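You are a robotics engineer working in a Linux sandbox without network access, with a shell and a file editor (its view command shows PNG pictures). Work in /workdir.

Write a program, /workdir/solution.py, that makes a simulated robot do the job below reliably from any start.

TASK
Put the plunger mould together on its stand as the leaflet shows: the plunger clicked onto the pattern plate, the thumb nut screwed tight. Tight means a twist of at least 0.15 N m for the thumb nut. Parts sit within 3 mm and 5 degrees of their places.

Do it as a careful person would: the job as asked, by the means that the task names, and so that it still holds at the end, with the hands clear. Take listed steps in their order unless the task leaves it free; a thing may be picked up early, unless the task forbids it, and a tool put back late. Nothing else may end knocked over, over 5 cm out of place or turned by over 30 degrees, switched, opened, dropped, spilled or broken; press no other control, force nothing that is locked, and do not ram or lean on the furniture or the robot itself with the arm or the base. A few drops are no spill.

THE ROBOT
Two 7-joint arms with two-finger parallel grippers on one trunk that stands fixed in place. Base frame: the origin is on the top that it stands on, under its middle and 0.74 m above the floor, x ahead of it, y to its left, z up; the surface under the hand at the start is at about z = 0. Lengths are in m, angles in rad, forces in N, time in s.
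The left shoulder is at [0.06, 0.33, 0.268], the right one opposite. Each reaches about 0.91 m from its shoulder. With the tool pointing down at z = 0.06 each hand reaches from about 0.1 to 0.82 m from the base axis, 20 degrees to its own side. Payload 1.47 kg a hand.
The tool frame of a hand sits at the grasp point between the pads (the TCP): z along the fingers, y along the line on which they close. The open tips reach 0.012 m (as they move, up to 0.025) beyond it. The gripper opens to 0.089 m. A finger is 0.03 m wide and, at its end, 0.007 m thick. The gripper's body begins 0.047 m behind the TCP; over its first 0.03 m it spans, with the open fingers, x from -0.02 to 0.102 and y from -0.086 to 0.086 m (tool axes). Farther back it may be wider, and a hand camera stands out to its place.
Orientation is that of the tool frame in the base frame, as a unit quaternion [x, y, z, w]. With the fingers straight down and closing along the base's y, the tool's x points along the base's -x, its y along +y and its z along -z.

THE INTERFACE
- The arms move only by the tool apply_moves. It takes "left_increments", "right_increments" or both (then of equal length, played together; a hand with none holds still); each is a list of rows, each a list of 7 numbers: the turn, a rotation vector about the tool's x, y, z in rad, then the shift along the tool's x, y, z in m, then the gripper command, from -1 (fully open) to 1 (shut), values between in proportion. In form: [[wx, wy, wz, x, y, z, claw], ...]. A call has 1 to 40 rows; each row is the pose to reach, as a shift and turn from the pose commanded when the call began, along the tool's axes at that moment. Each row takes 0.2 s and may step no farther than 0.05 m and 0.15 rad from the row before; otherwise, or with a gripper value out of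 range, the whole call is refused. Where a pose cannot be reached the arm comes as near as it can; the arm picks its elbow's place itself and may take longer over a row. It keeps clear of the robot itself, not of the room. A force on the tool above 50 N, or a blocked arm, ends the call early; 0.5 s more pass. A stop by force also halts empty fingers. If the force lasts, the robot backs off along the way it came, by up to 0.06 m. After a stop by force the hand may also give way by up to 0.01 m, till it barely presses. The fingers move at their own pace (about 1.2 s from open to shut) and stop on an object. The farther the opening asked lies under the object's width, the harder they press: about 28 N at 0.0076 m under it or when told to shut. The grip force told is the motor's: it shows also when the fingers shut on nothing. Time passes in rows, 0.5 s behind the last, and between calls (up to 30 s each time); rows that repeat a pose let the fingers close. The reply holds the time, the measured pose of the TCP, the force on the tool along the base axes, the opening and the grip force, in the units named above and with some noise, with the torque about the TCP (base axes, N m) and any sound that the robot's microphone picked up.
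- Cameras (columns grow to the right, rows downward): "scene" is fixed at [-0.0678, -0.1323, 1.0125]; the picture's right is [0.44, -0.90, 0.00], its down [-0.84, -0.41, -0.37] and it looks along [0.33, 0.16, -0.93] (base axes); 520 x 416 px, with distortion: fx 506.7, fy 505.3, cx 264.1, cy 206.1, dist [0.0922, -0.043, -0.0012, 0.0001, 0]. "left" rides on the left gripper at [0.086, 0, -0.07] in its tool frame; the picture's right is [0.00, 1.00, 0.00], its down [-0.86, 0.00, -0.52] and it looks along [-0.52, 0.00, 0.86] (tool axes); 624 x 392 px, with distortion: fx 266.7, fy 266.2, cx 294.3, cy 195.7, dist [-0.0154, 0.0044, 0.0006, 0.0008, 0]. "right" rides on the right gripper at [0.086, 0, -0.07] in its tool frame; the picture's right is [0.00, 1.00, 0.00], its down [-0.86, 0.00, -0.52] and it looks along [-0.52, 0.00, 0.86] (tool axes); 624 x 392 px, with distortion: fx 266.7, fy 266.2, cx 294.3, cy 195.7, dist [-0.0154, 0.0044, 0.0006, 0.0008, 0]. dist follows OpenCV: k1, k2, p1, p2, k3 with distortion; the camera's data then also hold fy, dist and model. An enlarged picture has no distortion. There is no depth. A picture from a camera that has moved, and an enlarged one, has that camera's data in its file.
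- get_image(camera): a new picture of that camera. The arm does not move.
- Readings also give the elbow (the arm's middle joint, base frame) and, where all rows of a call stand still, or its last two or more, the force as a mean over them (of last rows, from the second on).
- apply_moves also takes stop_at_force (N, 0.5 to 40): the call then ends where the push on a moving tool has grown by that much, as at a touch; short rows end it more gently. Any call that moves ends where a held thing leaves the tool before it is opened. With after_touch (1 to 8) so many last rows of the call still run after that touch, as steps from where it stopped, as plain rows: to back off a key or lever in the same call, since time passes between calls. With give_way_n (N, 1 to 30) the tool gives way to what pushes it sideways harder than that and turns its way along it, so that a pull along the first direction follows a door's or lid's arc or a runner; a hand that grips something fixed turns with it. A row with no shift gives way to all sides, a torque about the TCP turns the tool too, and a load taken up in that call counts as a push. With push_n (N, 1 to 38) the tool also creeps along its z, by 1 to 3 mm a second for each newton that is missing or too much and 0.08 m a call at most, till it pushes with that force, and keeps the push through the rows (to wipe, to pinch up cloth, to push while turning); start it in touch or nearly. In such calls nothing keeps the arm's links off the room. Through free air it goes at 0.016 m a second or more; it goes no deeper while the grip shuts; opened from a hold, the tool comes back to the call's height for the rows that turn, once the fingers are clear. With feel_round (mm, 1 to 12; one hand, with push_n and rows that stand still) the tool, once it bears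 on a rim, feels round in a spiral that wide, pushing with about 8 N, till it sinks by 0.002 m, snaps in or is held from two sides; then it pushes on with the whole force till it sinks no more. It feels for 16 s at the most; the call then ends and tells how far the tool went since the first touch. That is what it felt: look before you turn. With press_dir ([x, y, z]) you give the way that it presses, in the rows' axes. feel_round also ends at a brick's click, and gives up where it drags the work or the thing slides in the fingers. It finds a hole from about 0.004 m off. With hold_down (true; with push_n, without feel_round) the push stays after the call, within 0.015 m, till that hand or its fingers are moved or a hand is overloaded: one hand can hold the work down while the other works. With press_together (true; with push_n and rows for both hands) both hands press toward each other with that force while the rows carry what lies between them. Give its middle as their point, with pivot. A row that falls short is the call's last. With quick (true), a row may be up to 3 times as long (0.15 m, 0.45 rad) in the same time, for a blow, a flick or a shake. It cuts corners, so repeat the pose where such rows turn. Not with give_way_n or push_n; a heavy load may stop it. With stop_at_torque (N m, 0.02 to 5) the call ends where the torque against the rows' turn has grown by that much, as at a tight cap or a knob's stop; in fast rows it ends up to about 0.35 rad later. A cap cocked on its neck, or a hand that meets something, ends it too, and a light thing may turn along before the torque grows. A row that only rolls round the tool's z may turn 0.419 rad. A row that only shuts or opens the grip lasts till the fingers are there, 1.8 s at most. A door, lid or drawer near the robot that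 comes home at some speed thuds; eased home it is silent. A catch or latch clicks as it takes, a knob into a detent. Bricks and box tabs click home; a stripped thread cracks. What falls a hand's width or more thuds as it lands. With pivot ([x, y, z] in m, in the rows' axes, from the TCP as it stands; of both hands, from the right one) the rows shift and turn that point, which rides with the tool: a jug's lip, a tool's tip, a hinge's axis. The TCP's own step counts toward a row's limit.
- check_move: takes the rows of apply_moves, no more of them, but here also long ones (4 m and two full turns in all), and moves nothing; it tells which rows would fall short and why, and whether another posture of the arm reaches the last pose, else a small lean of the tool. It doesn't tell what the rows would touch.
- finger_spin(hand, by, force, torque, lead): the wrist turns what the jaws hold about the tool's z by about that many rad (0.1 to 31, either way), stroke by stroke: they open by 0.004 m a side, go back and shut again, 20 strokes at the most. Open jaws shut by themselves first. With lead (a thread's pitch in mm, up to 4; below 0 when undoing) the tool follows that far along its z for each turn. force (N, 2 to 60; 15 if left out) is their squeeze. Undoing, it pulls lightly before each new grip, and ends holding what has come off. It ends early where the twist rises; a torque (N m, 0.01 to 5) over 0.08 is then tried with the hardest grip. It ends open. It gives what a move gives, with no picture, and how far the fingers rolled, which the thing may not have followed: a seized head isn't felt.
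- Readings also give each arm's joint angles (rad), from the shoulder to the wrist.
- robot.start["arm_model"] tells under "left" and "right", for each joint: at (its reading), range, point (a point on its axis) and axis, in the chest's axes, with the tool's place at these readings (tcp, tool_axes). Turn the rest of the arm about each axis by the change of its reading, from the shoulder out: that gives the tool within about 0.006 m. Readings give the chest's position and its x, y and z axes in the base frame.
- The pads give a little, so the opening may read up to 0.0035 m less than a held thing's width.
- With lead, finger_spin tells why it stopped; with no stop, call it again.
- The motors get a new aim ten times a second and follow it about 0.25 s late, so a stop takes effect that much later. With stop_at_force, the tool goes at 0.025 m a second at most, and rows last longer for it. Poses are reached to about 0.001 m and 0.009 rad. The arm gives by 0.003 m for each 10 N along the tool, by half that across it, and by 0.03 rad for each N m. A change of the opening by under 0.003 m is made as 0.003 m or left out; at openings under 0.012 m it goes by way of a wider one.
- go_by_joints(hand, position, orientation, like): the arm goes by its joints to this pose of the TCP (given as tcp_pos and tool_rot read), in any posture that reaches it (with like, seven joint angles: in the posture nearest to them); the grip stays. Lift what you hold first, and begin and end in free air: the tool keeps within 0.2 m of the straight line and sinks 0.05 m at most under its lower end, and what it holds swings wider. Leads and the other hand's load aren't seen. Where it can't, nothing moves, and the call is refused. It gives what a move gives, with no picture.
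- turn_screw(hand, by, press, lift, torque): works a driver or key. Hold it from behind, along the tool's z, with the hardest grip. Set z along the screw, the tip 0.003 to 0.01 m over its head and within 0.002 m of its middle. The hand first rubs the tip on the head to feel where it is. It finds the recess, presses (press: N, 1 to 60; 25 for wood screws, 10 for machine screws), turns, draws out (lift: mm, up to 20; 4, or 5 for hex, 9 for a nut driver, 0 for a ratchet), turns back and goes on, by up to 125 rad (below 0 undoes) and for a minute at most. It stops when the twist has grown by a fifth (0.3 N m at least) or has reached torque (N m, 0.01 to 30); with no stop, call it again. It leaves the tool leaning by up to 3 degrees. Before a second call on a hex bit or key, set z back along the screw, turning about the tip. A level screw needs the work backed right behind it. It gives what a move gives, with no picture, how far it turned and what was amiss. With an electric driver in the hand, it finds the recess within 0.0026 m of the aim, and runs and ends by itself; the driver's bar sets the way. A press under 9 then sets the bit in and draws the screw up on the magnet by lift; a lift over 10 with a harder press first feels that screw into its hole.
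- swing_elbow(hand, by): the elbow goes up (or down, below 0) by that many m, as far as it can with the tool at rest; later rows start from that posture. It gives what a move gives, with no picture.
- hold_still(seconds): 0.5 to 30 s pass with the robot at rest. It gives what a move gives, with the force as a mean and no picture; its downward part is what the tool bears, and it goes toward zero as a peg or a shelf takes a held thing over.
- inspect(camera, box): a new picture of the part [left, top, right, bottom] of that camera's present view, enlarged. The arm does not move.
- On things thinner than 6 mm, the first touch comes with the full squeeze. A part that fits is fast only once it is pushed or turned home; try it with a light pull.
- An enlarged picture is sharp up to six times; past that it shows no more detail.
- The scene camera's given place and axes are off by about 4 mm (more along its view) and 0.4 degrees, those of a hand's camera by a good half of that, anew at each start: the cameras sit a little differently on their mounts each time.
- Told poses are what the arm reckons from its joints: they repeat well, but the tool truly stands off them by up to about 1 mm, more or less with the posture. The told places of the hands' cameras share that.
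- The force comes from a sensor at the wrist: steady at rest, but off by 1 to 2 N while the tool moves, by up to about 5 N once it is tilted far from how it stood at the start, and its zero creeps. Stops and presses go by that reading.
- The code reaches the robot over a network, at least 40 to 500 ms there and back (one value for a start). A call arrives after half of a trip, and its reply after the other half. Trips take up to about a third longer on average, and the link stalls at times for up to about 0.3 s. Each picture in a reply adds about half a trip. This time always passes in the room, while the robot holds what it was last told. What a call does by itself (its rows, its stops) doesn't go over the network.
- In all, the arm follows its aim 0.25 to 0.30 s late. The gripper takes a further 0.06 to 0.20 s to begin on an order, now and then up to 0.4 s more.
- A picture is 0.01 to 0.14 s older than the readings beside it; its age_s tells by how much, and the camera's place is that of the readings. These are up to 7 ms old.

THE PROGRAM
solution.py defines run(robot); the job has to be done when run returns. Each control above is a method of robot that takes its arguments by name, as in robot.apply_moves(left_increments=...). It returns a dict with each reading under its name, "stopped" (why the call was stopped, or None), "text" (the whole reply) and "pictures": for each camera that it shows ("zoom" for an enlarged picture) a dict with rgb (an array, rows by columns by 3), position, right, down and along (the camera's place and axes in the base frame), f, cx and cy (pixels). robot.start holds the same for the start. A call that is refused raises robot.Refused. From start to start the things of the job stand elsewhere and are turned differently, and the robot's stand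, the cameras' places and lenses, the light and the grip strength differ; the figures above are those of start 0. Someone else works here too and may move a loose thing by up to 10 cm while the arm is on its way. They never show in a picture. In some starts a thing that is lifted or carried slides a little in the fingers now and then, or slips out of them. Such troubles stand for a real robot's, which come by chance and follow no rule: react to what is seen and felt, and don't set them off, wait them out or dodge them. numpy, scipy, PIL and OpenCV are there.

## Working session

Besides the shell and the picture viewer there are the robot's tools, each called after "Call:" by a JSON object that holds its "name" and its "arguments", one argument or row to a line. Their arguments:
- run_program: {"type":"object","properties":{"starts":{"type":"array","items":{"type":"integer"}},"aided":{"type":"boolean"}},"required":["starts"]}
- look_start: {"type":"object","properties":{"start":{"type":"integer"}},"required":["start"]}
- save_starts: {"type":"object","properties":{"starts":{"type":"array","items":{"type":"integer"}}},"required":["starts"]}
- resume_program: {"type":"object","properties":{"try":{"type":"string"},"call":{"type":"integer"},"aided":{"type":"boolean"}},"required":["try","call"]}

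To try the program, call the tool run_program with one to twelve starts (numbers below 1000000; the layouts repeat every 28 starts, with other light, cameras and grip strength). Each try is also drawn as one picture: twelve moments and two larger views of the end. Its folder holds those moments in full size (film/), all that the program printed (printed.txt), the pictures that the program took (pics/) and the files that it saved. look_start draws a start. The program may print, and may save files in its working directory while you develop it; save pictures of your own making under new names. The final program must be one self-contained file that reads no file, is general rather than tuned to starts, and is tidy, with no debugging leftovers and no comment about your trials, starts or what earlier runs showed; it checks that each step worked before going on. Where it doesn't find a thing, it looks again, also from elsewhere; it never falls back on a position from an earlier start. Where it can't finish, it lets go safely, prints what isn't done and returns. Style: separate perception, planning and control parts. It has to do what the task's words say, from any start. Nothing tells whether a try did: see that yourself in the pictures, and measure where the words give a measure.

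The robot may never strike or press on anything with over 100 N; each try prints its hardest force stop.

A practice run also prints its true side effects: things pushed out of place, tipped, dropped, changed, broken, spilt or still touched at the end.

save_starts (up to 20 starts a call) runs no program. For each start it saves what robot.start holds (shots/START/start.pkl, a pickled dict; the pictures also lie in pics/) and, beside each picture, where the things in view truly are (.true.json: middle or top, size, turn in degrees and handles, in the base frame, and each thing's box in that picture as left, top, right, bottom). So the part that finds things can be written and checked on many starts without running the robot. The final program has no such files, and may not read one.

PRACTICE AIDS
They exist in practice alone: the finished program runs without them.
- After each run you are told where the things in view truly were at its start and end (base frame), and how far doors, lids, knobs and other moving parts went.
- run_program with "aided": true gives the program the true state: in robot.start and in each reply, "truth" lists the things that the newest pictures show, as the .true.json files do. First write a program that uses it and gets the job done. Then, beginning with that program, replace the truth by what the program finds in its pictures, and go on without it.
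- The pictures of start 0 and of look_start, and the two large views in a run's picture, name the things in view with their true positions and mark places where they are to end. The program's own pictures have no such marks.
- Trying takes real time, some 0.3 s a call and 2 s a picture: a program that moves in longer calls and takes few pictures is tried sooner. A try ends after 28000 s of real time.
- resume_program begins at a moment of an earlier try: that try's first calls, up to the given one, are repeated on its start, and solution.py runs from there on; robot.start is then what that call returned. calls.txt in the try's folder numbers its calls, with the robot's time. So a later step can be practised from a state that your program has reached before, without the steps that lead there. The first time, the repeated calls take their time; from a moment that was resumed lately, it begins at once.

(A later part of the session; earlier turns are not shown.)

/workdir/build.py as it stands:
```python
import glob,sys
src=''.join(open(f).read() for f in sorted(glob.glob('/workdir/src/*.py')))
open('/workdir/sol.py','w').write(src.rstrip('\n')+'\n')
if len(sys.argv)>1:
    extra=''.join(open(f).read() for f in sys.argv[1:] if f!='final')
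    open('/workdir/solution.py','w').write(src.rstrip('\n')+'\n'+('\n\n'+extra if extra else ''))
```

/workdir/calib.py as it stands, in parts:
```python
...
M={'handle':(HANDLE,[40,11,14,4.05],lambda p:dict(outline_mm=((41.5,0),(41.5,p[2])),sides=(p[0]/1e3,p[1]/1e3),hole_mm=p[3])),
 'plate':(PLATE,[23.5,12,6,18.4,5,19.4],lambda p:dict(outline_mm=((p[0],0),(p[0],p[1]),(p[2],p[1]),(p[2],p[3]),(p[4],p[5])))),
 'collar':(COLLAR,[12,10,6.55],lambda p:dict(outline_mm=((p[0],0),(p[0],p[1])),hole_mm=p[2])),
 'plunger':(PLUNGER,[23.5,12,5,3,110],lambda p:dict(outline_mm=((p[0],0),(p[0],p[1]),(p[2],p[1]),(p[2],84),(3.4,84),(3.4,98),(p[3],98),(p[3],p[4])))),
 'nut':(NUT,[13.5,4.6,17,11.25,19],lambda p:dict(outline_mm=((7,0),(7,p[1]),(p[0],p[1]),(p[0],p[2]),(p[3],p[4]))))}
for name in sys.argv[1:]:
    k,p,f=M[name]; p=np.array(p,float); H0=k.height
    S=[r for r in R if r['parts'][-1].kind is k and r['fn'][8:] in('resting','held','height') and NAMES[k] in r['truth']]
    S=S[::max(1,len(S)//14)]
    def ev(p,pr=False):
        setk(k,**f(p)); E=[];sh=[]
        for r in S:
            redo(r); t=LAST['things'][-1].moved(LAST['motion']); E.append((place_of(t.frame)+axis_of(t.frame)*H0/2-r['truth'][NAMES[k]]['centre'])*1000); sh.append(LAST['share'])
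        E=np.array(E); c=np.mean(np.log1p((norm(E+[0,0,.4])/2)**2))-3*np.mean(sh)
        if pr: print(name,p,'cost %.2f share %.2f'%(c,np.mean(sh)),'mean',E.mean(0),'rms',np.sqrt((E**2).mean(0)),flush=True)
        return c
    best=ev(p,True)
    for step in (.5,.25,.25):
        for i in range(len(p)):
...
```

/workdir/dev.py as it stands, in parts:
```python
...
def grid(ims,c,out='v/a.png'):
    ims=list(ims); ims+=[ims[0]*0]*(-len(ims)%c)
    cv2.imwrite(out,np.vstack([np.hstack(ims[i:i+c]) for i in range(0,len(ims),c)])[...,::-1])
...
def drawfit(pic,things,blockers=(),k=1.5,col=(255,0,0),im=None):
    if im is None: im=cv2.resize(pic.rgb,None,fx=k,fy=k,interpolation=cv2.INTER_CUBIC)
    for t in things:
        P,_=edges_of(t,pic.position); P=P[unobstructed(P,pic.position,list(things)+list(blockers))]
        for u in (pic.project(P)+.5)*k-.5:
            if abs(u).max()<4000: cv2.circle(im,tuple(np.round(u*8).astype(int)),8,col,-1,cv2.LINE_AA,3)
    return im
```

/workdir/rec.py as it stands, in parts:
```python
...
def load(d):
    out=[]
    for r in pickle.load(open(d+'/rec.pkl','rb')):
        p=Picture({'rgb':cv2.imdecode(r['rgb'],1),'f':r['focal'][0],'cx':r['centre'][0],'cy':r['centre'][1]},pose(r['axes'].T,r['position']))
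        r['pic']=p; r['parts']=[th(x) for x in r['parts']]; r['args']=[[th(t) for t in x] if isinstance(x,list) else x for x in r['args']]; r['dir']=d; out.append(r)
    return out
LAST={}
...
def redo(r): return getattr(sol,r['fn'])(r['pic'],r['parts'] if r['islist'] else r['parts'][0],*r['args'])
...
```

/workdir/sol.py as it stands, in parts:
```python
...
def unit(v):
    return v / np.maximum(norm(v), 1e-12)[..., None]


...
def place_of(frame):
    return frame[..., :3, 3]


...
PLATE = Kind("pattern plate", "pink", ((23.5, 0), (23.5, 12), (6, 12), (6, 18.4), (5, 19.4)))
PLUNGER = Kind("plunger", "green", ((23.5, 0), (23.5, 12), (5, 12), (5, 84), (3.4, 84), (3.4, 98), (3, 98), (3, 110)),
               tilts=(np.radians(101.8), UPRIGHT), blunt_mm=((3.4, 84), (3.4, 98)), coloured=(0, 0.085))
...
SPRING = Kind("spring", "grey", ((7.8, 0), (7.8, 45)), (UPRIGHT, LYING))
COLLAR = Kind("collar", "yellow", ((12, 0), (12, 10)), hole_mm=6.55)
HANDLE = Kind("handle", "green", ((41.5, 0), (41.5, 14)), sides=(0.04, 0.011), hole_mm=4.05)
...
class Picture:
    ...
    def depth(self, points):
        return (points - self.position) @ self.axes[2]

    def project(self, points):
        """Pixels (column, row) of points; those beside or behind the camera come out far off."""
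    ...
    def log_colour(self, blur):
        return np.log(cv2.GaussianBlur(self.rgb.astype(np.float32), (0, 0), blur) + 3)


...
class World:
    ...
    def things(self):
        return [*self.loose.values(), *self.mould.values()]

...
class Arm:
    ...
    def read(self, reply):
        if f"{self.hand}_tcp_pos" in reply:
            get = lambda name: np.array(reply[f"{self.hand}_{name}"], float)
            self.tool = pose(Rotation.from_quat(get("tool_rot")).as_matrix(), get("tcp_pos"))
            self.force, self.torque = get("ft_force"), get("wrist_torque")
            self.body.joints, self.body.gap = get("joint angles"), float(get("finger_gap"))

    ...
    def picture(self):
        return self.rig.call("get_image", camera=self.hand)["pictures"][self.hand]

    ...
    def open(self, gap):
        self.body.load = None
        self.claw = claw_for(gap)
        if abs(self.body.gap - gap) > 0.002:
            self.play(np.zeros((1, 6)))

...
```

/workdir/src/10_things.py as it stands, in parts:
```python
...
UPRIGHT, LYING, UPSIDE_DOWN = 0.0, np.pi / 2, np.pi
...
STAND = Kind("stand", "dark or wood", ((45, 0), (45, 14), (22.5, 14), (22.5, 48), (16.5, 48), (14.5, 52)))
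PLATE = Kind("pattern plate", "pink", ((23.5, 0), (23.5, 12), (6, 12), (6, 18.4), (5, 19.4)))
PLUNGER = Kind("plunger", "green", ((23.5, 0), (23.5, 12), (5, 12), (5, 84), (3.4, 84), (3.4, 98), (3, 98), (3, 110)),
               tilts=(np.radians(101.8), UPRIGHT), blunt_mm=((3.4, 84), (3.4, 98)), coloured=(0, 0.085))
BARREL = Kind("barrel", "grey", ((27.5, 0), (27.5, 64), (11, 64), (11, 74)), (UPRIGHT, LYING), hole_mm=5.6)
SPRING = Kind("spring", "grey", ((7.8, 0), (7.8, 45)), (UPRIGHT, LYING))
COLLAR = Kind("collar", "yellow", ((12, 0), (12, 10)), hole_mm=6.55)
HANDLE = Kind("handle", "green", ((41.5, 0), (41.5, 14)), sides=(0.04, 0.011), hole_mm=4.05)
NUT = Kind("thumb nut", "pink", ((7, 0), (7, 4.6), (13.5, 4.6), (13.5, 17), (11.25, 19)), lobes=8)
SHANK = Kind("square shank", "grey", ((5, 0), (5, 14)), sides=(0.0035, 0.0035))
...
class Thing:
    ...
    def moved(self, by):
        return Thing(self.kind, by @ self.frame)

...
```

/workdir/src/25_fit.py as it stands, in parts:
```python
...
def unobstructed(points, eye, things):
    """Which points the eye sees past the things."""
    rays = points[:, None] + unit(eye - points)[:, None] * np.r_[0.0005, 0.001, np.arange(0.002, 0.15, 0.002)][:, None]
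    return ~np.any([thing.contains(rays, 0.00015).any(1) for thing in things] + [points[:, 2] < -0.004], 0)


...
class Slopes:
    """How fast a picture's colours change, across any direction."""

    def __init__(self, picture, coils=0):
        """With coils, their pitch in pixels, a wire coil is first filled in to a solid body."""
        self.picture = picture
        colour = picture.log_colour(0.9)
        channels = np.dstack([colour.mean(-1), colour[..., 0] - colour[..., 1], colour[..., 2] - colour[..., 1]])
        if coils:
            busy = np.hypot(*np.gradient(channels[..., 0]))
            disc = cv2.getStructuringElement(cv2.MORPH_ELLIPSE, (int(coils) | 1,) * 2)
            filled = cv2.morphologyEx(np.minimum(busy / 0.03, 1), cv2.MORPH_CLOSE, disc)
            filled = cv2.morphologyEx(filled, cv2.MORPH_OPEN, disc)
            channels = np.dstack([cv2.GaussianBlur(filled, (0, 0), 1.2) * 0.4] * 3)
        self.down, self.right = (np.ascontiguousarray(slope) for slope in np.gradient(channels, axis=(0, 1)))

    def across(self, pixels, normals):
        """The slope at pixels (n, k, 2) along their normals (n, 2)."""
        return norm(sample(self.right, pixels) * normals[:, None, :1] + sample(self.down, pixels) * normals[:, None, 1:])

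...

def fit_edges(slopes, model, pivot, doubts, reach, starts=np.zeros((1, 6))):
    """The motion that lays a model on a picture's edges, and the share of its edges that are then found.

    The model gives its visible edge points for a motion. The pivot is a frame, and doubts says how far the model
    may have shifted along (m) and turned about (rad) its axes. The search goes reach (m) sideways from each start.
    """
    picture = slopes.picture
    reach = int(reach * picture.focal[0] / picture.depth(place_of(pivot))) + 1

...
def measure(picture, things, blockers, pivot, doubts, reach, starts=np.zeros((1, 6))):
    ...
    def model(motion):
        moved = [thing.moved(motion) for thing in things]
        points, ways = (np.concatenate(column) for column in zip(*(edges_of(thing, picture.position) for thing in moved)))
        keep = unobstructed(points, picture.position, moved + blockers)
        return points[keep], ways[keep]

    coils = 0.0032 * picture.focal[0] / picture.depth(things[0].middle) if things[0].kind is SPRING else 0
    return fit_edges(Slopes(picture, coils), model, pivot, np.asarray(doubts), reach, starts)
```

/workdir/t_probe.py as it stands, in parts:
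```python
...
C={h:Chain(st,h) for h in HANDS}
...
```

```bash
cd /workdir && python - <<'E'
import json,glob
for s in (0,5):
  f=sorted(glob.glob(f'shots/{s}/pics/*scene*.true.json'))[0]
  for t in json.load(open(f))['things']: print({k:t[k] for k in t if k not in('box',)})
E
```

```text
{'name': 'mould stand', 'centre': [0.204, -0.061, 0.026], 'size': [0.09, 0.09, 0.052], 'yaw': -71.0, 'tilt': 0, 'foot_top_z': [0.0, 0.052]}
{'name': 'pattern plate', 'centre': [0.133, 0.096, 0.01], 'size': [0.047, 0.047, 0.019], 'yaw': 44.0, 'tilt': 0, 'foot_top_z': [0.0, 0.019]}
{'name': 'mould barrel', 'centre': [0.435, 0.006, 0.037], 'size': [0.055, 0.055, 0.074], 'yaw': -175.0, 'tilt': 0, 'foot_top_z': [0.0, 0.074]}
{'name': 'coil spring', 'centre': [0.371, -0.149, 0.023], 'size': [0.016, 0.015, 0.045], 'yaw': -141.0, 'tilt': 0, 'foot_top_z': [0.0, 0.045]}
{'name': 'spring collar', 'centre': [0.251, -0.164, 0.005], 'size': [0.024, 0.024, 0.01], 'yaw': 29.0, 'tilt': 0, 'foot_top_z': [0.0, 0.01]}
{'name': 'cross handle', 'centre': [0.221, -0.277, 0.007], 'size': [0.08, 0.022, 0.014], 'yaw': -170.0, 'tilt': 0, 'foot_top_z': [0.0, 0.014]}
{'name': 'plunger', 'centre': [0.146, 0.2, 0.014], 'size': [0.047, 0.047, 0.11], 'yaw': -114.0, 'tilt': 102, 'foot_top_z': [-0.023, 0.051]}
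{'name': 'thumb nut', 'centre': [0.37, 0.041, 0.01], 'size': [0.027, 0.027, 0.019], 'yaw': 131.0, 'tilt': 0, 'foot_top_z': [0.0, 0.019]}
{'name': 'peg block', 'centre': [0.33, -0.21, 0.014], 'size': [0.06, 0.06, 0.028], 'yaw': -90.0, 'tilt': 0, 'foot_top_z': [0.0, 0.028]}
{'name': 'leaflet', 'centre': [0.606, 0.039, 0.133], 'size': [0.42, 0.193, 0.265], 'yaw': -93.0, 'tilt': 0, 'foot_top_z': [0.0, 0.265]}
{'name': 'mould stand', 'centre': [0.272, -0.215, 0.026], 'size': [0.09, 0.09, 0.052], 'yaw': 93.0, 'tilt': 0, 'foot_top_z': [0.0, 0.052]}
{'name': 'pattern plate', 'centre': [0.184, 0.014, 0.01], 'size': [0.047, 0.047, 0.019], 'yaw': 106.0, 'tilt': 0, 'foot_top_z': [0.0, 0.019]}
{'name': 'mould barrel', 'centre': [0.423, -0.059, 0.037], 'size': [0.055, 0.055, 0.074], 'yaw': -30.0, 'tilt': 0, 'foot_top_z': [0.0, 0.074]}
{'name': 'coil spring', 'centre': [0.135, -0.251, 0.023], 'size': [0.016, 0.015, 0.045], 'yaw': -47.0, 'tilt': 0, 'foot_top_z': [0.0, 0.045]}
{'name': 'spring collar', 'centre': [0.176, -0.199, 0.005], 'size': [0.024, 0.024, 0.01], 'yaw': 113.0, 'tilt': 0, 'foot_top_z': [0.0, 0.01]}
{'name': 'cross handle', 'centre': [0.312, -0.442, 0.007], 'size': [0.08, 0.022, 0.014], 'yaw': 44.0, 'tilt': 0, 'foot_top_z': [0.0, 0.014]}
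{'name': 'plunger', 'centre': [0.217, -0.083, 0.014], 'size': [0.047, 0.047, 0.11], 'yaw': -117.0, 'tilt': 102, 'foot_top_z': [-0.03, 0.057]}
{'name': 'thumb nut', 'centre': [0.229, -0.134, 0.01], 'size': [0.027, 0.027, 0.019], 'yaw': -80.0, 'tilt': 0, 'foot_top_z': [0.0, 0.019]}
{'name': 'leaflet', 'centre': [0.627, -0.129, 0.133], 'size': [0.42, 0.193, 0.265], 'yaw': -99.0, 'tilt': 0, 'foot_top_z': [0.0, 0.265]}
{'name': 'peg block', 'centre': [0.33, -0.31, 0.014], 'size': [0.06, 0.06, 0.028], 'yaw': -90.0, 'tilt': 0, 'foot_top_z': [0.0, 0.028]}
```

```bash
cd /workdir && export OMP_NUM_THREADS=1 OPENBLAS_NUM_THREADS=1 && python - <<'E'
s=open('calib.py').read()
a=s.index("M={"); b=s.index("for name in")
s=s[:a]+"""M={'handle':(HANDLE,[39.25,10.75,3.8],lambda p:dict(sides=(p[0]/1e3,p[1]/1e3),hole_mm=p[2])),
 'plate':(PLATE,[23.5,11.5,5.75,18],lambda p:dict(outline_mm=((p[0],0),(p[0],p[1]),(p[2],p[1]),(p[2],p[3]),(5.25,19.4)))),
 'collar':(COLLAR,[11.85,6.55],lambda p:dict(outline_mm=((p[0],0),(p[0],10)),hole_mm=p[1])),
 'plunger':(PLUNGER,[23.25,11,4.75,3,108.75,2.25],lambda p:dict(outline_mm=((p[0],0),(p[0],p[1]),(p[2],p[1]),(p[2],84),(3.4,84),(3.4,98),(p[3],98),(p[3],p[4]),(p[5],110))))}
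"""+s[b:]
s=s.replace("(.5,.25,.25)","(.25,.125)")
open('calib.py','w').write(s)
E
(python calib.py handle plate collar > v/c1.txt 2>&1 & python calib.py plunger > v/c2.txt 2>&1; wait); cat v/c1.txt v/c2.txt
python - <<'E'
from rec import *
R=[r for d in sorted(glob.glob('runs/018_start*')) for r in load(d) if r['parts'][-1].kind is SPRING]
def pick(fn,n): return [r for r in R if r['fn']=='measure_'+fn][:n]
S=pick('resting',9); S=S[:2]+S[3:4]+S[6:7]+pick('held',4)+pick('height',4)
grid([cv2.resize(r['pic'].rgb,(390,243),interpolation=cv2.INTER_AREA) for r in S],4)
E
```

```text
handle [39.25 10.75  3.8 ] cost -2.70 share 0.95 mean [ 0.101 -0.009 -0.407] rms [0.492 0.309 0.688]
handle [39.5   10.625  3.8  ] cost -2.74 share 0.94 mean [ 0.065  0.007 -0.425] rms [0.395 0.311 0.516]
plate [23.5  11.5   5.75 18.  ] cost -2.58 share 0.92 mean [-0.28  -0.072 -0.719] rms [0.523 0.571 0.841]
plate [23.375 11.625  5.75  17.75 ] cost -2.67 share 0.94 mean [ 0.038  0.021 -0.369] rms [0.416 0.522 0.575]
collar [11.85  6.55] cost -2.68 share 0.96 mean [ 0.135  0.175 -0.226] rms [0.498 0.479 0.749]
collar [11.85   6.425] cost -2.68 share 0.97 mean [ 0.194  0.169 -0.109] rms [0.493 0.487 0.732]
plunger [ 23.25  11.     4.75   3.   108.75   2.25] cost -2.34 share 0.89 mean [-0.409  0.259 -0.596] rms [0.92  0.674 0.961]
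plunger [ 23.25   10.625   4.5     3.    108.75    2.   ] cost -2.43 share 0.91 mean [-0.209  0.203 -0.295] rms [0.818 0.671 0.656]
```

View /workdir/v/a.png

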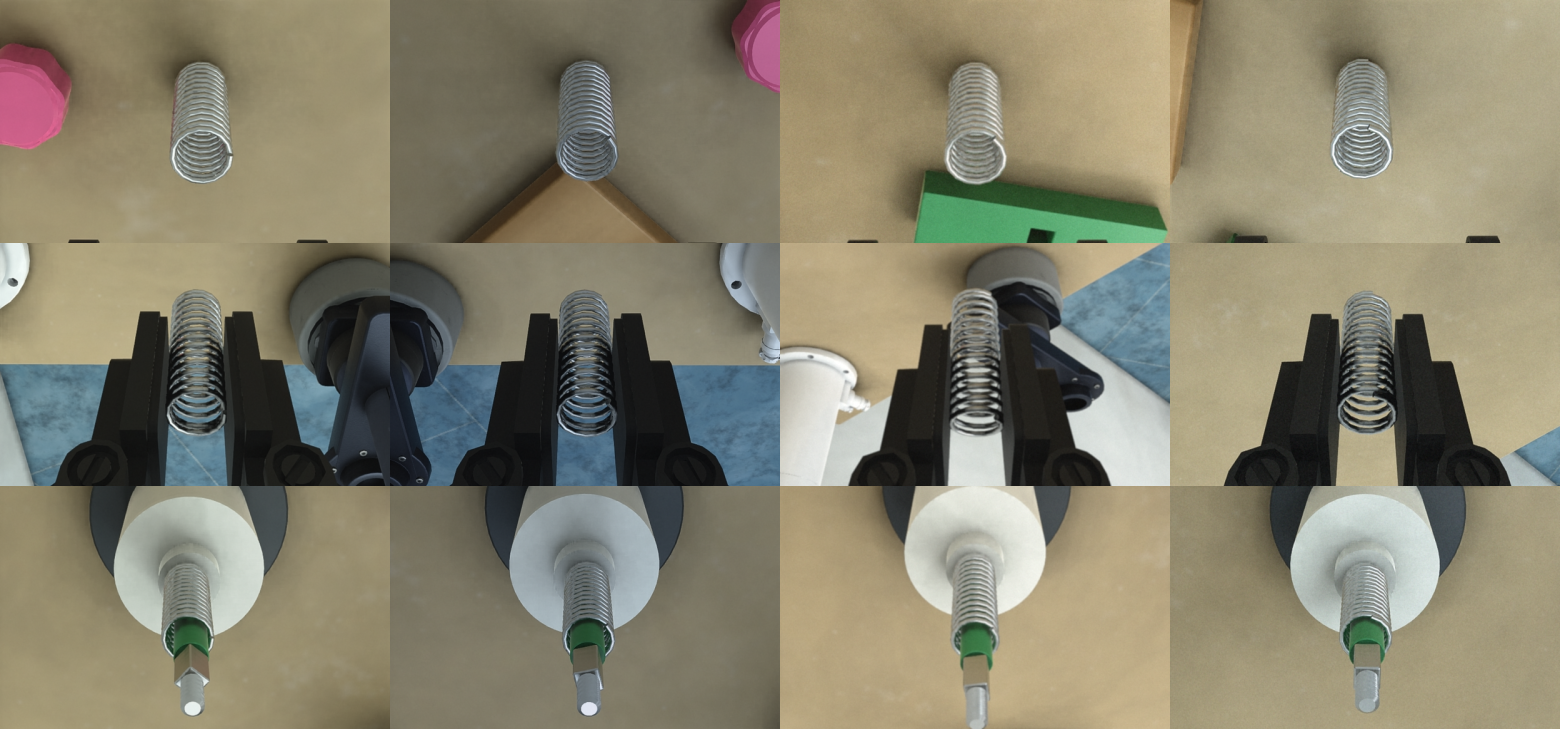

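```bash
cd /workdir && export OMP_NUM_THREADS=1 OPENBLAS_NUM_THREADS=1 && python - <<'E'
p='src/10_things.py'; s=open(p).read()
s=s.replace("((23.5, 0), (23.5, 12), (6, 12), (6, 18.4), (5, 19.4))","((23.4, 0), (23.4, 11.6), (5.75, 11.6), (5.75, 17.8), (5.25, 19.4))")
s=s.replace("((23.5, 0), (23.5, 12), (5, 12), (5, 84), (3.4, 84), (3.4, 98), (3, 98), (3, 110)),\n               tilts","((23.25, 0), (23.25, 10.8), (4.6, 10.8), (4.6, 84), (3.4, 84), (3.4, 98), (3, 98), (3, 108.8), (2, 110)),\n               tilts")
s=s.replace("((12, 0), (12, 10)), hole_mm=6.55","((11.85, 0), (11.85, 10)), hole_mm=6.45")
s=s.replace("sides=(0.04, 0.011), hole_mm=4.05","sides=(0.0395, 0.0106), hole_mm=3.8")
s=s.replace("((7, 0), (7, 4.6), (13.5, 4.6), (13.5, 17), (11.25, 19))","((7, 0), (7, 4.85), (13.95, 4.85), (13.95, 17), (11, 19))")
open(p,'w').write(s)
p='src/25_fit.py'; s=open(p).read()
a=s.index("    def __init__(self, picture, coils=0):"); b=s.index("    def across(")
s=s[:a]+'''    def __init__(self, picture, channels=None):
        """The channels are those of brightness and hue, unless others are given."""
        self.picture = picture
        if channels is None:
            colour = picture.log_colour(0.9)
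            channels = np.dstack([colour.mean(-1), colour[..., 0] - colour[..., 1], colour[..., 2] - colour[..., 1]])
        self.down, self.right = (np.ascontiguousarray(slope) for slope in np.gradient(channels, axis=(0, 1)))

'''+s[b:]
s=s.replace('''def fit_edges(''','''def stripes(picture, spring):
    """Channels in which a spring shows as a solid body: how much the brightness ripples along its axis."""
    ends = picture.project(np.array([spring.top, place_of(spring.frame)]))
    reach = max(int(0.002 * picture.focal[0] / picture.depth(spring.middle)), 2)
    step = np.round(reach * unit(ends[1] - ends[0])).astype(int)
    stroke = cv2.line(np.zeros((2 * reach + 1,) * 2, np.uint8), reach - step, reach + step, 1)
    light = picture.log_colour(1.0).mean(-1)
    ripple = cv2.morphologyEx(light, cv2.MORPH_CLOSE, stroke) - cv2.morphologyEx(light, cv2.MORPH_OPEN, stroke)
    solid = cv2.morphologyEx(np.clip(ripple / 0.12 - 0.25, 0, 1), cv2.MORPH_OPEN, np.ones((reach | 1,) * 2, np.uint8))
    solid = cv2.morphologyEx(solid, cv2.MORPH_CLOSE, np.ones((2 * reach + 1,) * 2, np.uint8))
    return np.dstack([0.3 * cv2.GaussianBlur(solid, (0, 0), 1.5)] * 3)


def on_outline(pixels):
    """Which pixels lie on their convex hull."""
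    hull = cv2.convexHull(pixels.astype(np.float32))
    return np.array([cv2.pointPolygonTest(hull, pixel, True) < 0.3 for pixel in pixels.tolist()])


def fit_edges(''')
s=s.replace('''        keep = unobstructed(points, picture.position, moved + blockers)
        return points[keep], ways[keep]

    coils = 0.0032 * picture.focal[0] / picture.depth(things[0].middle) if things[0].kind is SPRING else 0
    return fit_edges(Slopes(picture, coils), model''','''        keep = unobstructed(points, picture.position, moved + blockers) & (on_outline(picture.project(points)) if coiled else True)
        return points[keep], ways[keep]

    coiled = things[0].kind is SPRING
    return fit_edges(Slopes(picture, stripes(picture, things[0]) if coiled else None), model''')
open(p,'w').write(s)
E
python build.py && cat > t_spring.py <<'E'
from rec import *
R=[r for d in sorted(glob.glob('runs/01[78]_start*')) for r in load(d) if r['parts'][-1].kind is SPRING]
R.sort(key=lambda r:r['fn']); ims=[]
for r in R:
    redo(r); t=LAST['things'][-1].moved(LAST['motion']); T=r['truth']['coil spring']
    print(r['fn'][8:],r['dir'][14:],'%.2f'%LAST['share'],((t.middle-T['centre'])*1000).round(1),'tilt %.1f'%np.degrees(t.tilt),T['tilt'])
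    p=r['pic']; g=(stripes(p,r['parts'][0])*800).astype(np.uint8); im=(p.rgb*.6).astype(np.uint8); im[...,1]+=(g[...,0]*.4).astype(np.uint8)
    ims.append(cv2.resize(drawfit(p,[t],LAST['blockers'],k=1,im=im)[:,162:462],(195,252),interpolation=cv2.INTER_AREA))
grid(ims,8)
E
python t_spring.py
```

```text
height 10 0.34 [ 1.2 -3.4 -4.9] tilt 1.3 0
height 11 0.39 [ 1.4  0.6 -4.1] tilt 1.5 0
height 14 0.34 [-0.2  1.  -1.9] tilt 1.2 0
height 6 0.38 [ 0.2 -0.2 -1. ] tilt 1.0 0
height 8 0.35 [-0.7  0.5 -0.1] tilt 1.0 0
held 0 0.53 [ 8.6  5.5 -9.3] tilt 0.7 0
held 10 0.77 [-0.4 -0.8 -1. ] tilt 8.3 0
held 11 0.64 [-6.4 -0.4 -6.7] tilt 1.5 0
held 14 0.53 [-2.3  2.1 -2.9] tilt 2.8 0
held 6 0.66 [-1.   6.5 -6.8] tilt 0.9 1
held 8 0.53 [ 1.3 -2.8 -4.3] tilt 0.5 0
resting 0 0.37 [-2.4  0.4 -0.5] tilt 0.0 0
resting 10 0.41 [-1.9 -0.7 -0.9] tilt 0.3 0
resting 11 0.43 [-1.6  1.6 -1.1] tilt 0.2 0
resting 14 0.45 [ 1.   3.4 -1.1] tilt 0.2 0
resting 4 0.44 [-3.4 -0.2 -0.8] tilt 0.1 0
resting 4 0.44 [-3.6 -0.1 -0.9] tilt 0.2 0
resting 4 0.47 [-3.4  0.  -0.7] tilt 0.1 0
resting 6 0.33 [ 3.1  0.  -0.1] tilt 0.3 0
resting 8 0.43 [-0.3  1.3 -0.9] tilt 0.4 0
```

View /workdir/v/a.png

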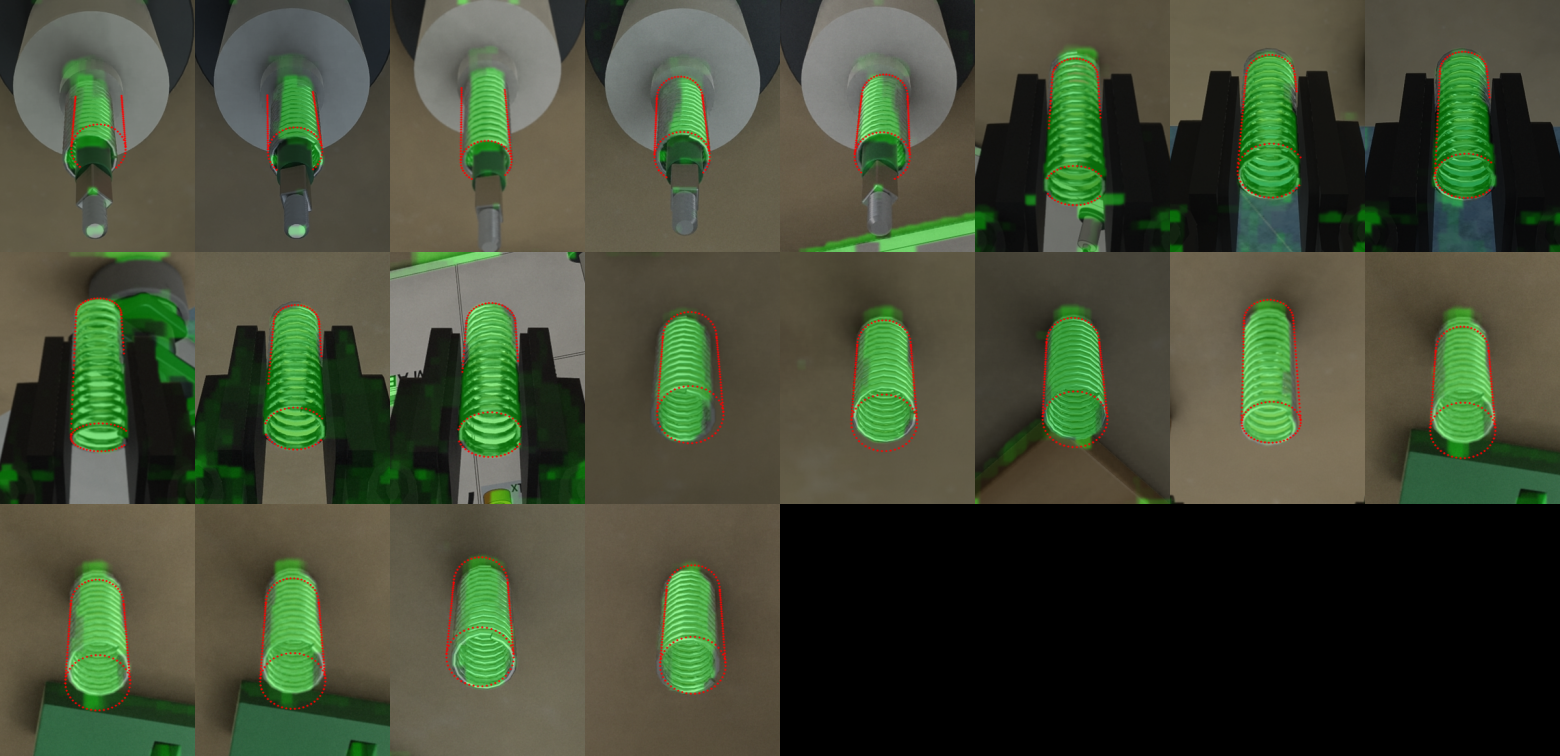

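```bash
cd /workdir && export OMP_NUM_THREADS=1 OPENBLAS_NUM_THREADS=1 && python - <<'E'
p='src/25_fit.py'; s=open(p).read()
a=s.index("    def __init__(self, picture, channels=None):"); b=s.index("    def across(")
s=s[:a]+'''    def __init__(self, picture, gaps=0):
        """Dark gaps up to so many pixels wide, as between a spring's turns, are filled in first."""
        self.picture = picture
        colour = picture.log_colour(0.9)
        if gaps:
            disc = cv2.getStructuringElement(cv2.MORPH_ELLIPSE, (int(gaps) | 1,) * 2)
            colour = cv2.GaussianBlur(cv2.morphologyEx(colour, cv2.MORPH_CLOSE, disc), (0, 0), 0.7)
        channels = np.dstack([colour.mean(-1), colour[..., 0] - colour[..., 1], colour[..., 2] - colour[..., 1]])
        self.down, self.right = (np.ascontiguousarray(slope) for slope in np.gradient(channels, axis=(0, 1)))

'''+s[b:]
a=s.index("def stripes("); b=s.index("def on_outline")
s=s[:a]+s[b:]
s=s.replace("""    return fit_edges(Slopes(picture, stripes(picture, things[0]) if coiled else None), model""","""    gaps = 0.0035 * picture.focal[0] / picture.depth(things[0].middle) * coiled
    return fit_edges(Slopes(picture, gaps), model""")
open(p,'w').write(s)
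p='t_spring.py'; s=open(p).read()
s=s.replace("g=(stripes(p,r['parts'][0])*800).astype(np.uint8); im=(p.rgb*.6).astype(np.uint8); im[...,1]+=(g[...,0]*.4).astype(np.uint8)","im=cv2.morphologyEx(p.rgb,cv2.MORPH_CLOSE,cv2.getStructuringElement(cv2.MORPH_ELLIPSE,(int(0.0035*p.focal[0]/p.depth(t.middle))|1,)*2))")
open(p,'w').write(s)
E
python build.py && python t_spring.py
```

```text
height 10 0.49 [ 2.2 -0.5 -1.2] tilt 0.8 0
height 11 0.54 [ 2.3 -0.4 -0.6] tilt 0.2 0
height 14 0.69 [-0.6 -0.  -3.7] tilt 0.9 0
height 6 0.35 [-0.2  1.2 -0. ] tilt 0.7 0
height 8 0.60 [ 0.2 -0.9 -3.2] tilt 0.7 0
held 0 0.81 [-1.5 -0.5  0.9] tilt 5.3 0
held 10 0.87 [ 0.8 -0.3 -0.8] tilt 3.9 0
held 11 0.82 [ 0.2  0.3 -0.3] tilt 4.2 0
held 14 0.89 [-0.7  1.2 -1.3] tilt 4.5 0
held 6 0.75 [-0.5 -0.6  0.3] tilt 4.1 1
held 8 0.68 [ 0.8 -1.4 -2.9] tilt 0.4 0
resting 0 0.66 [ 0.6  0.8 -1.1] tilt 0.1 0
resting 10 0.51 [-5.3 -0.8 -0.5] tilt 0.2 0
resting 11 0.55 [-1.9  2.1 -2. ] tilt 0.1 0
resting 14 0.55 [ 0.  -0.3 -1.5] tilt 0.1 0
resting 4 0.56 [-1.8 -0.2 -1.6] tilt 0.0 0
resting 4 0.60 [-1.7  0.  -1.1] tilt 0.1 0
resting 4 0.62 [-1.1  0.1 -3.2] tilt 0.5 0
resting 6 0.46 [-4.9  3.6 -0.3] tilt 0.0 0
resting 8 0.65 [ 1.4 -0.4 -1.6] tilt 0.1 0
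```

View /workdir/v/a.png

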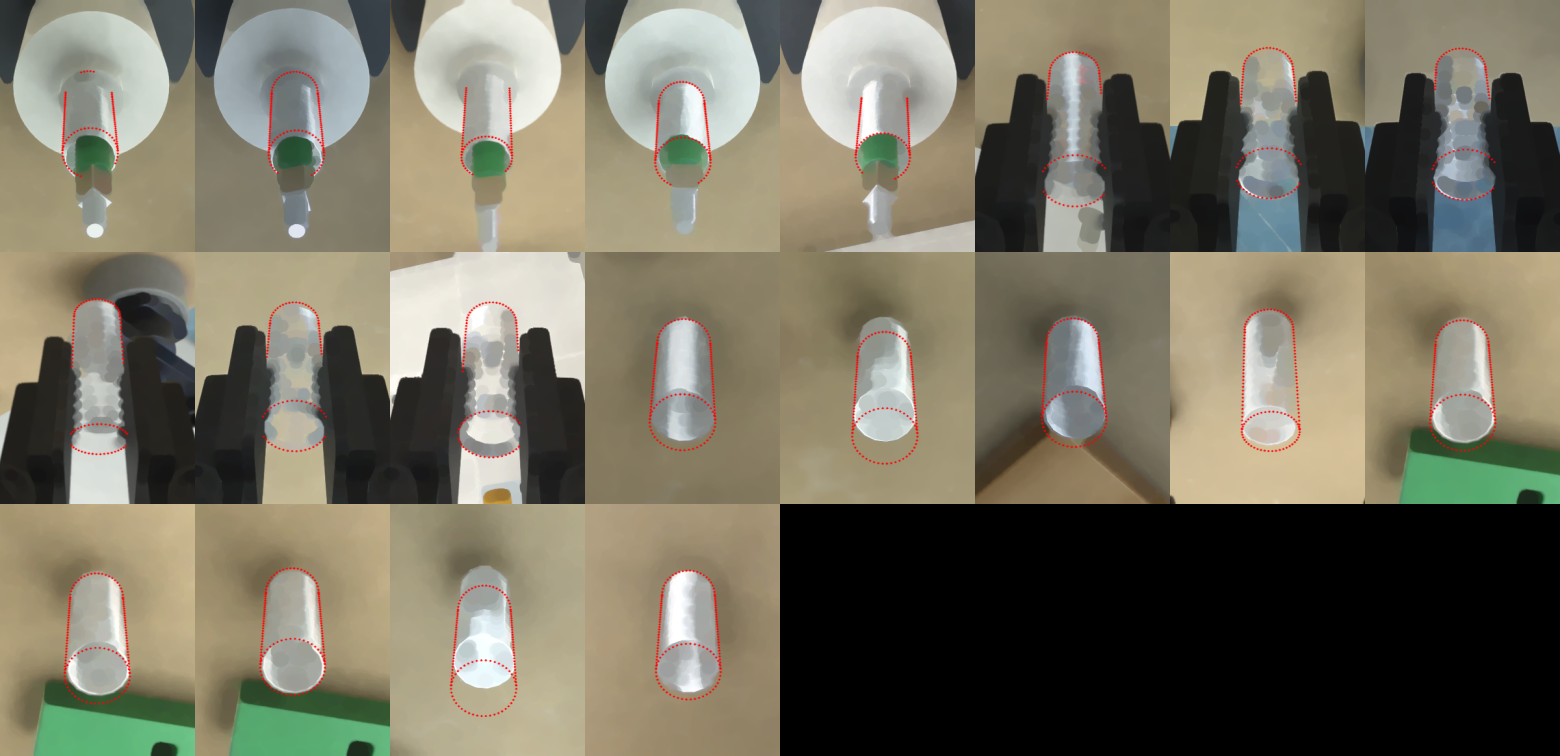

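```bash
cd /workdir && export OMP_NUM_THREADS=1 OPENBLAS_NUM_THREADS=1 && python - <<'E'
s=open('calib.py').read()
a=s.index("M={"); b=s.index("for name in")
s=s[:a]+"""M={'spring':(SPRING,[7.5,1,44],lambda p:dict(outline_mm=((p[0],p[1]),(p[0],p[2]))))}
M['spring2']=M['spring']
if sys.argv[1]=='spring2': sol.on_outline=lambda p:True
"""+s[b:]
s=s.replace("(.25,.125)","(.5,.25)").replace("in('resting','held','height')","in('resting','held')").replace("S=S[::max(1,len(S)//14)]","")
s=s.replace("flush=True)","np.round(sh,2),flush=True)")
open('calib.py','w').write(s)
E
(python calib.py spring > v/c1.txt 2>&1 & python calib.py spring2 > v/c2.txt 2>&1; wait); cat v/c1.txt v/c2.txt
```

```text
spring [ 7.5  1.  44. ] cost -1.98 share 0.78 mean [-0.122  0.053 -0.469] rms [0.819 0.564 1.221] [0.83 0.71 0.77 0.66 0.81 0.76 0.75 0.69 0.84 0.88 0.84 0.81 0.74 0.93 0.62]
spring [ 7.5   0.75 44.  ] cost -2.00 share 0.77 mean [-0.22   0.117 -0.651] rms [0.715 0.642 1.25 ] [0.82 0.73 0.78 0.67 0.82 0.84 0.71 0.69 0.88 0.81 0.89 0.79 0.66 0.89 0.64]
spring2 [ 7.5  1.  44. ] cost -2.07 share 0.77 mean [-0.063  0.244 -0.55 ] rms [0.552 0.585 0.915] [0.84 0.68 0.8  0.67 0.79 0.78 0.72 0.69 0.84 0.87 0.86 0.79 0.64 0.89 0.63]
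spring2 [ 7.5   0.75 44.  ] cost -2.08 share 0.76 mean [-0.165  0.271 -0.732] rms [0.344 0.569 0.982] [0.81 0.64 0.81 0.6  0.81 0.76 0.73 0.67 0.86 0.84 0.86 0.8  0.66 0.9  0.63]
```

```bash
cd /workdir && export OMP_NUM_THREADS=1 OPENBLAS_NUM_THREADS=1 && python - <<'E'
p='src/25_fit.py'; s=open(p).read()
a=s.index("def on_outline"); b=s.index("def fit_edges")
s=s[:a]+s[b:]
s=s.replace(" & (on_outline(picture.project(points)) if coiled else True)","")
s=s.replace("""    coiled = things[0].kind is SPRING
    gaps = 0.0035 * picture.focal[0] / picture.depth(things[0].middle) * coiled
""","""    gaps = 0.0035 * picture.focal[0] / picture.depth(things[0].middle) if things[0].kind is SPRING else 0
""")
open(p,'w').write(s)
p='src/10_things.py'; s=open(p).read()
s=s.replace('((7.8, 0), (7.8, 45)), (UPRIGHT, LYING))','((7, 0), (7.5, 0.8), (7.5, 44), (7, 45)), (UPRIGHT, LYING), blunt_mm=((7, 0), (7, 45)))')
open(p,'w').write(s)
E
python build.py && python t_spring.py | awk '{printf "%s | ", $0}'
```

```text
height 10 0.47 [ 0.8 -0.1  2.6] tilt 0.5 0 | height 11 0.49 [1.  0.  2.3] tilt 0.8 0 | height 14 0.47 [-0.5  0.5 -0.7] tilt 0.6 0 | height 6 0.56 [ 0.2  2.  -3.8] tilt 0.6 0 | height 8 0.65 [ 0.2 -0.5 -2.1] tilt 0.6 0 | held 0 0.62 [-1.4 -0.6  1.9] tilt 0.2 0 | held 10 0.68 [ 2.6 -0.2  2.4] tilt 0.3 0 | held 11 0.83 [-0.2  0.5  0.4] tilt 1.3 0 | held 14 0.70 [ 1.2 -0.3  1. ] tilt 0.7 0 | held 6 0.65 [-0.2  0.8 -0.3] tilt 1.4 1 | held 8 0.58 [-0.2  0.4 -0.2] tilt 0.6 0 | resting 0 0.82 [-0.4 -0.1 -0.4] tilt 0.4 0 | resting 10 0.81 [-0.4 -0.8 -1.4] tilt 0.2 0 | resting 11 0.81 [-0.5  0.7 -0.8] tilt 0.1 0 | resting 14 0.70 [ 0.2  1.1 -0.9] tilt 0.2 0 | resting 4 0.87 [-0.  -0.3 -0.6] tilt 0.1 0 | resting 4 0.85 [-0.2 -0.  -0.6] tilt 0.1 0 | resting 4 0.86 [ 0.2 -0.  -0.4] tilt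 0.1 0 | resting 6 0.79 [-0.3  0.8 -2.6] tilt 0.3 0 | resting 8 0.90 [ 0.1 -0.1 -0.5] tilt 0.1 0 | 
```

```bash
cd /workdir && sed -n '541,547p' runs/018_start8/calls.txt; cat > solution.py <<'E'
import numpy as np
def run(robot):
    def show(tag,r): 
        extra=[l for l in r['text'].split('\n') if l.startswith(('heard','stopped'))]
        print(tag,r['right_wrist_torque'][2],r['left_wrist_torque'][2],round(r['right_finger_gap']*1000,1),round(r['right_joint angles'][6],3),extra)
    show('rest',robot.hold_still(seconds=3))
    for i in range(14):
        show('step',robot.apply_moves(right_increments=[[0,0,.03 if i<8 else .08,0,0,0,1]]))
    show('rest',robot.hold_still(seconds=1))
    r=robot.get_image(camera='scene'); print([(t['name'],t['yaw']) for t in r['truth'] if t['name'] in('plunger','cross handle','thumb nut','pattern plate')])
E
```

```text
541 825.5 s apply_moves
542 826.5 s hold_still
543 827.3 s apply_moves
544 828.4 s hold_still
545 829.5 s apply_moves
546 830.5 s apply_moves
547 833.3 s apply_moves
```

Call:
{"name": "resume_program", "arguments": {
  "try": "018_start8",
  "call": 544,
  "aided": true
}}

```text
start 8: the program ran to its end; ended at 845 s after 17 calls; force stops 0; side effects: pm handle is still touched; pm knob is still touched; picture: runs/021_start8/film.png
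truly, at the start (base frame, m): mould stand middle [0.427, 0.199, 0.026], turned -89.0 degrees; pattern plate middle [0.377, 0.309, 0.01], turned 80.0 degrees; mould barrel middle [0.256, 0.203, 0.037], turned 37.0 degrees; coil spring middle [0.294, 0.262, 0.023], turned 43.0 degrees; spring collar middle [0.134, 0.228, 0.005], turned 23.0 degrees; cross handle middle [0.259, 0.36, 0.007], turned -21.0 degrees; plunger middle [0.461, 0.431, 0.014], turned 41.0 degrees; thumb nut middle [0.167, 0.326, 0.01], turned -61.0 degrees; leaflet middle [0.53, 0.008, 0.133], turned -136.0 degrees; peg block middle [0.226, 0.113, 0.014], turned -135.0 degrees
truly, at the end (base frame, m): mould stand middle [0.427, 0.199, 0.026], turned -89.0 degrees; pattern plate middle [0.425, 0.198, 0.058], turned 40.0 degrees; mould barrel middle [0.426, 0.198, 0.051], turned -131.0 degrees; coil spring middle [0.426, 0.197, 0.111], turned 14.0 degrees; spring collar middle [0.425, 0.198, 0.138], turned -171.0 degrees; cross handle middle [0.425, 0.198, 0.151], turned 85.0 degrees; plunger middle [0.425, 0.198, 0.115], turned -15.0 degrees; thumb nut middle [0.425, 0.197, 0.167], turned 143.0 degrees; leaflet middle [0.53, 0.008, 0.133], turned -136.0 degrees; peg block middle [0.226, 0.113, 0.014], turned -135.0 degrees
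rest 0.13 -0.28 26.5 2.342 []
step 0.35 -0.46 26.5 2.367 []
step 0.42 -0.5 26.5 2.393 []
step 0.42 -0.49 26.9 2.417 []
step 0.35 -0.44 26.9 2.45 []
step 0.32 -0.44 26.9 2.477 []
step 0.31 -0.41 26.9 2.505 []
step 0.29 -0.39 27.3 2.538 []
step 0.26 -0.4 27.3 2.564 []
step 0.22 -0.37 27.3 2.641 []
step 0.15 -0.31 26.9 2.717 []
step 0.09 -0.25 26.5 2.8 []
step 0.3 -0.44 26.5 2.868 []
step 0.4 -0.53 26.9 2.937 []
step 0.32 -0.42 26.9 3.018 []
rest 0.16 -0.29 26.9 3.021 []
[('pattern plate', 40.0), ('cross handle', 85.0), ('plunger', -15.0), ('thumb nut', 143.0)]
```

```bash
cd /workdir && export OMP_NUM_THREADS=1 OPENBLAS_NUM_THREADS=1 && python - <<'E'
from t_probe import *
R=[r for r in rows if 'other arm' in r[1]]
R.sort(key=lambda r:-r[2]['other'][0])
print(' '.join(f"{r[2]['other'][0]*1000:.0f}({r[2]['other'][2]}{'.'+str(r[2]['other'][1]-r[5]) if r[2]['other'][2]==7 else ''},o{links[r[2]['other'][4]]}#{r[2]['other'][4]})" for r in R[:50]))
print(np.c_[C['right'].ball_links,C['right'].link_balls][:12])
E
```

```text
61(6,o6#36) 35(8,o2#9) 32(6,o2#9) 30(6,o2#9) 29(6,o2#9) 26(6,o2#9) 26(7.12,o2#9) 26(8,o0#0) 26(6,o2#9) 25(6,o2#9) 25(7.11,o2#9) 24(6,o2#10) 23(6,o2#9) 23(6,o2#9) 22(7.9,o2#9) 20(7.9,o2#10) 19(6,o2#9) 19(6,o2#9) 18(6,o2#11) 18(7.3,o2#9) 18(7.4,o2#9) 18(7.2,o2#9) 18(6,o2#9) 17(6,o2#9) 17(6,o2#9) 17(6,o2#9) 16(7.1,o2#9) 16(7.12,o2#9) 16(6,o2#9) 15(6,o2#9) 14(7.12,o0#3) 14(7.12,o0#2) 14(6,o2#9) 14(7.12,o0#2) 14(7.4,o2#9) 14(8,o2#9) 13(7.12,o2#9) 13(7.1,o2#9) 13(6,o2#9) 13(6,o2#9) 13(6,o2#9) 12(7.9,o2#9) 12(6,o2#9) 11(7.3,o2#9) 10(7.2,o2#9) 10(7.12,o2#9) 10(7.12,o0#2) 9(6,o2#9) 9(7.9,o2#9) 6(7.12,o0#2)
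[[ 0.     0.06  -0.33   0.03   0.05 ]
 [ 0.     0.06  -0.33   0.073  0.05 ]
 [ 0.     0.06  -0.33   0.117  0.05 ]
 [ 0.     0.06  -0.33   0.16   0.05 ]
 [ 1.     0.06  -0.33   0.21   0.05 ]
 [ 1.     0.06  -0.33   0.238  0.05 ]
 [ 1.     0.06  -0.33   0.267  0.05 ]
 [ 2.     0.06  -0.34   0.267  0.05 ]
 [ 2.     0.06  -0.305  0.267  0.05 ]
 [ 2.     0.06  -0.27   0.267  0.05 ]
 [ 2.     0.06  -0.26   0.3    0.047]
 [ 2.     0.06  -0.26   0.33   0.047]]
```

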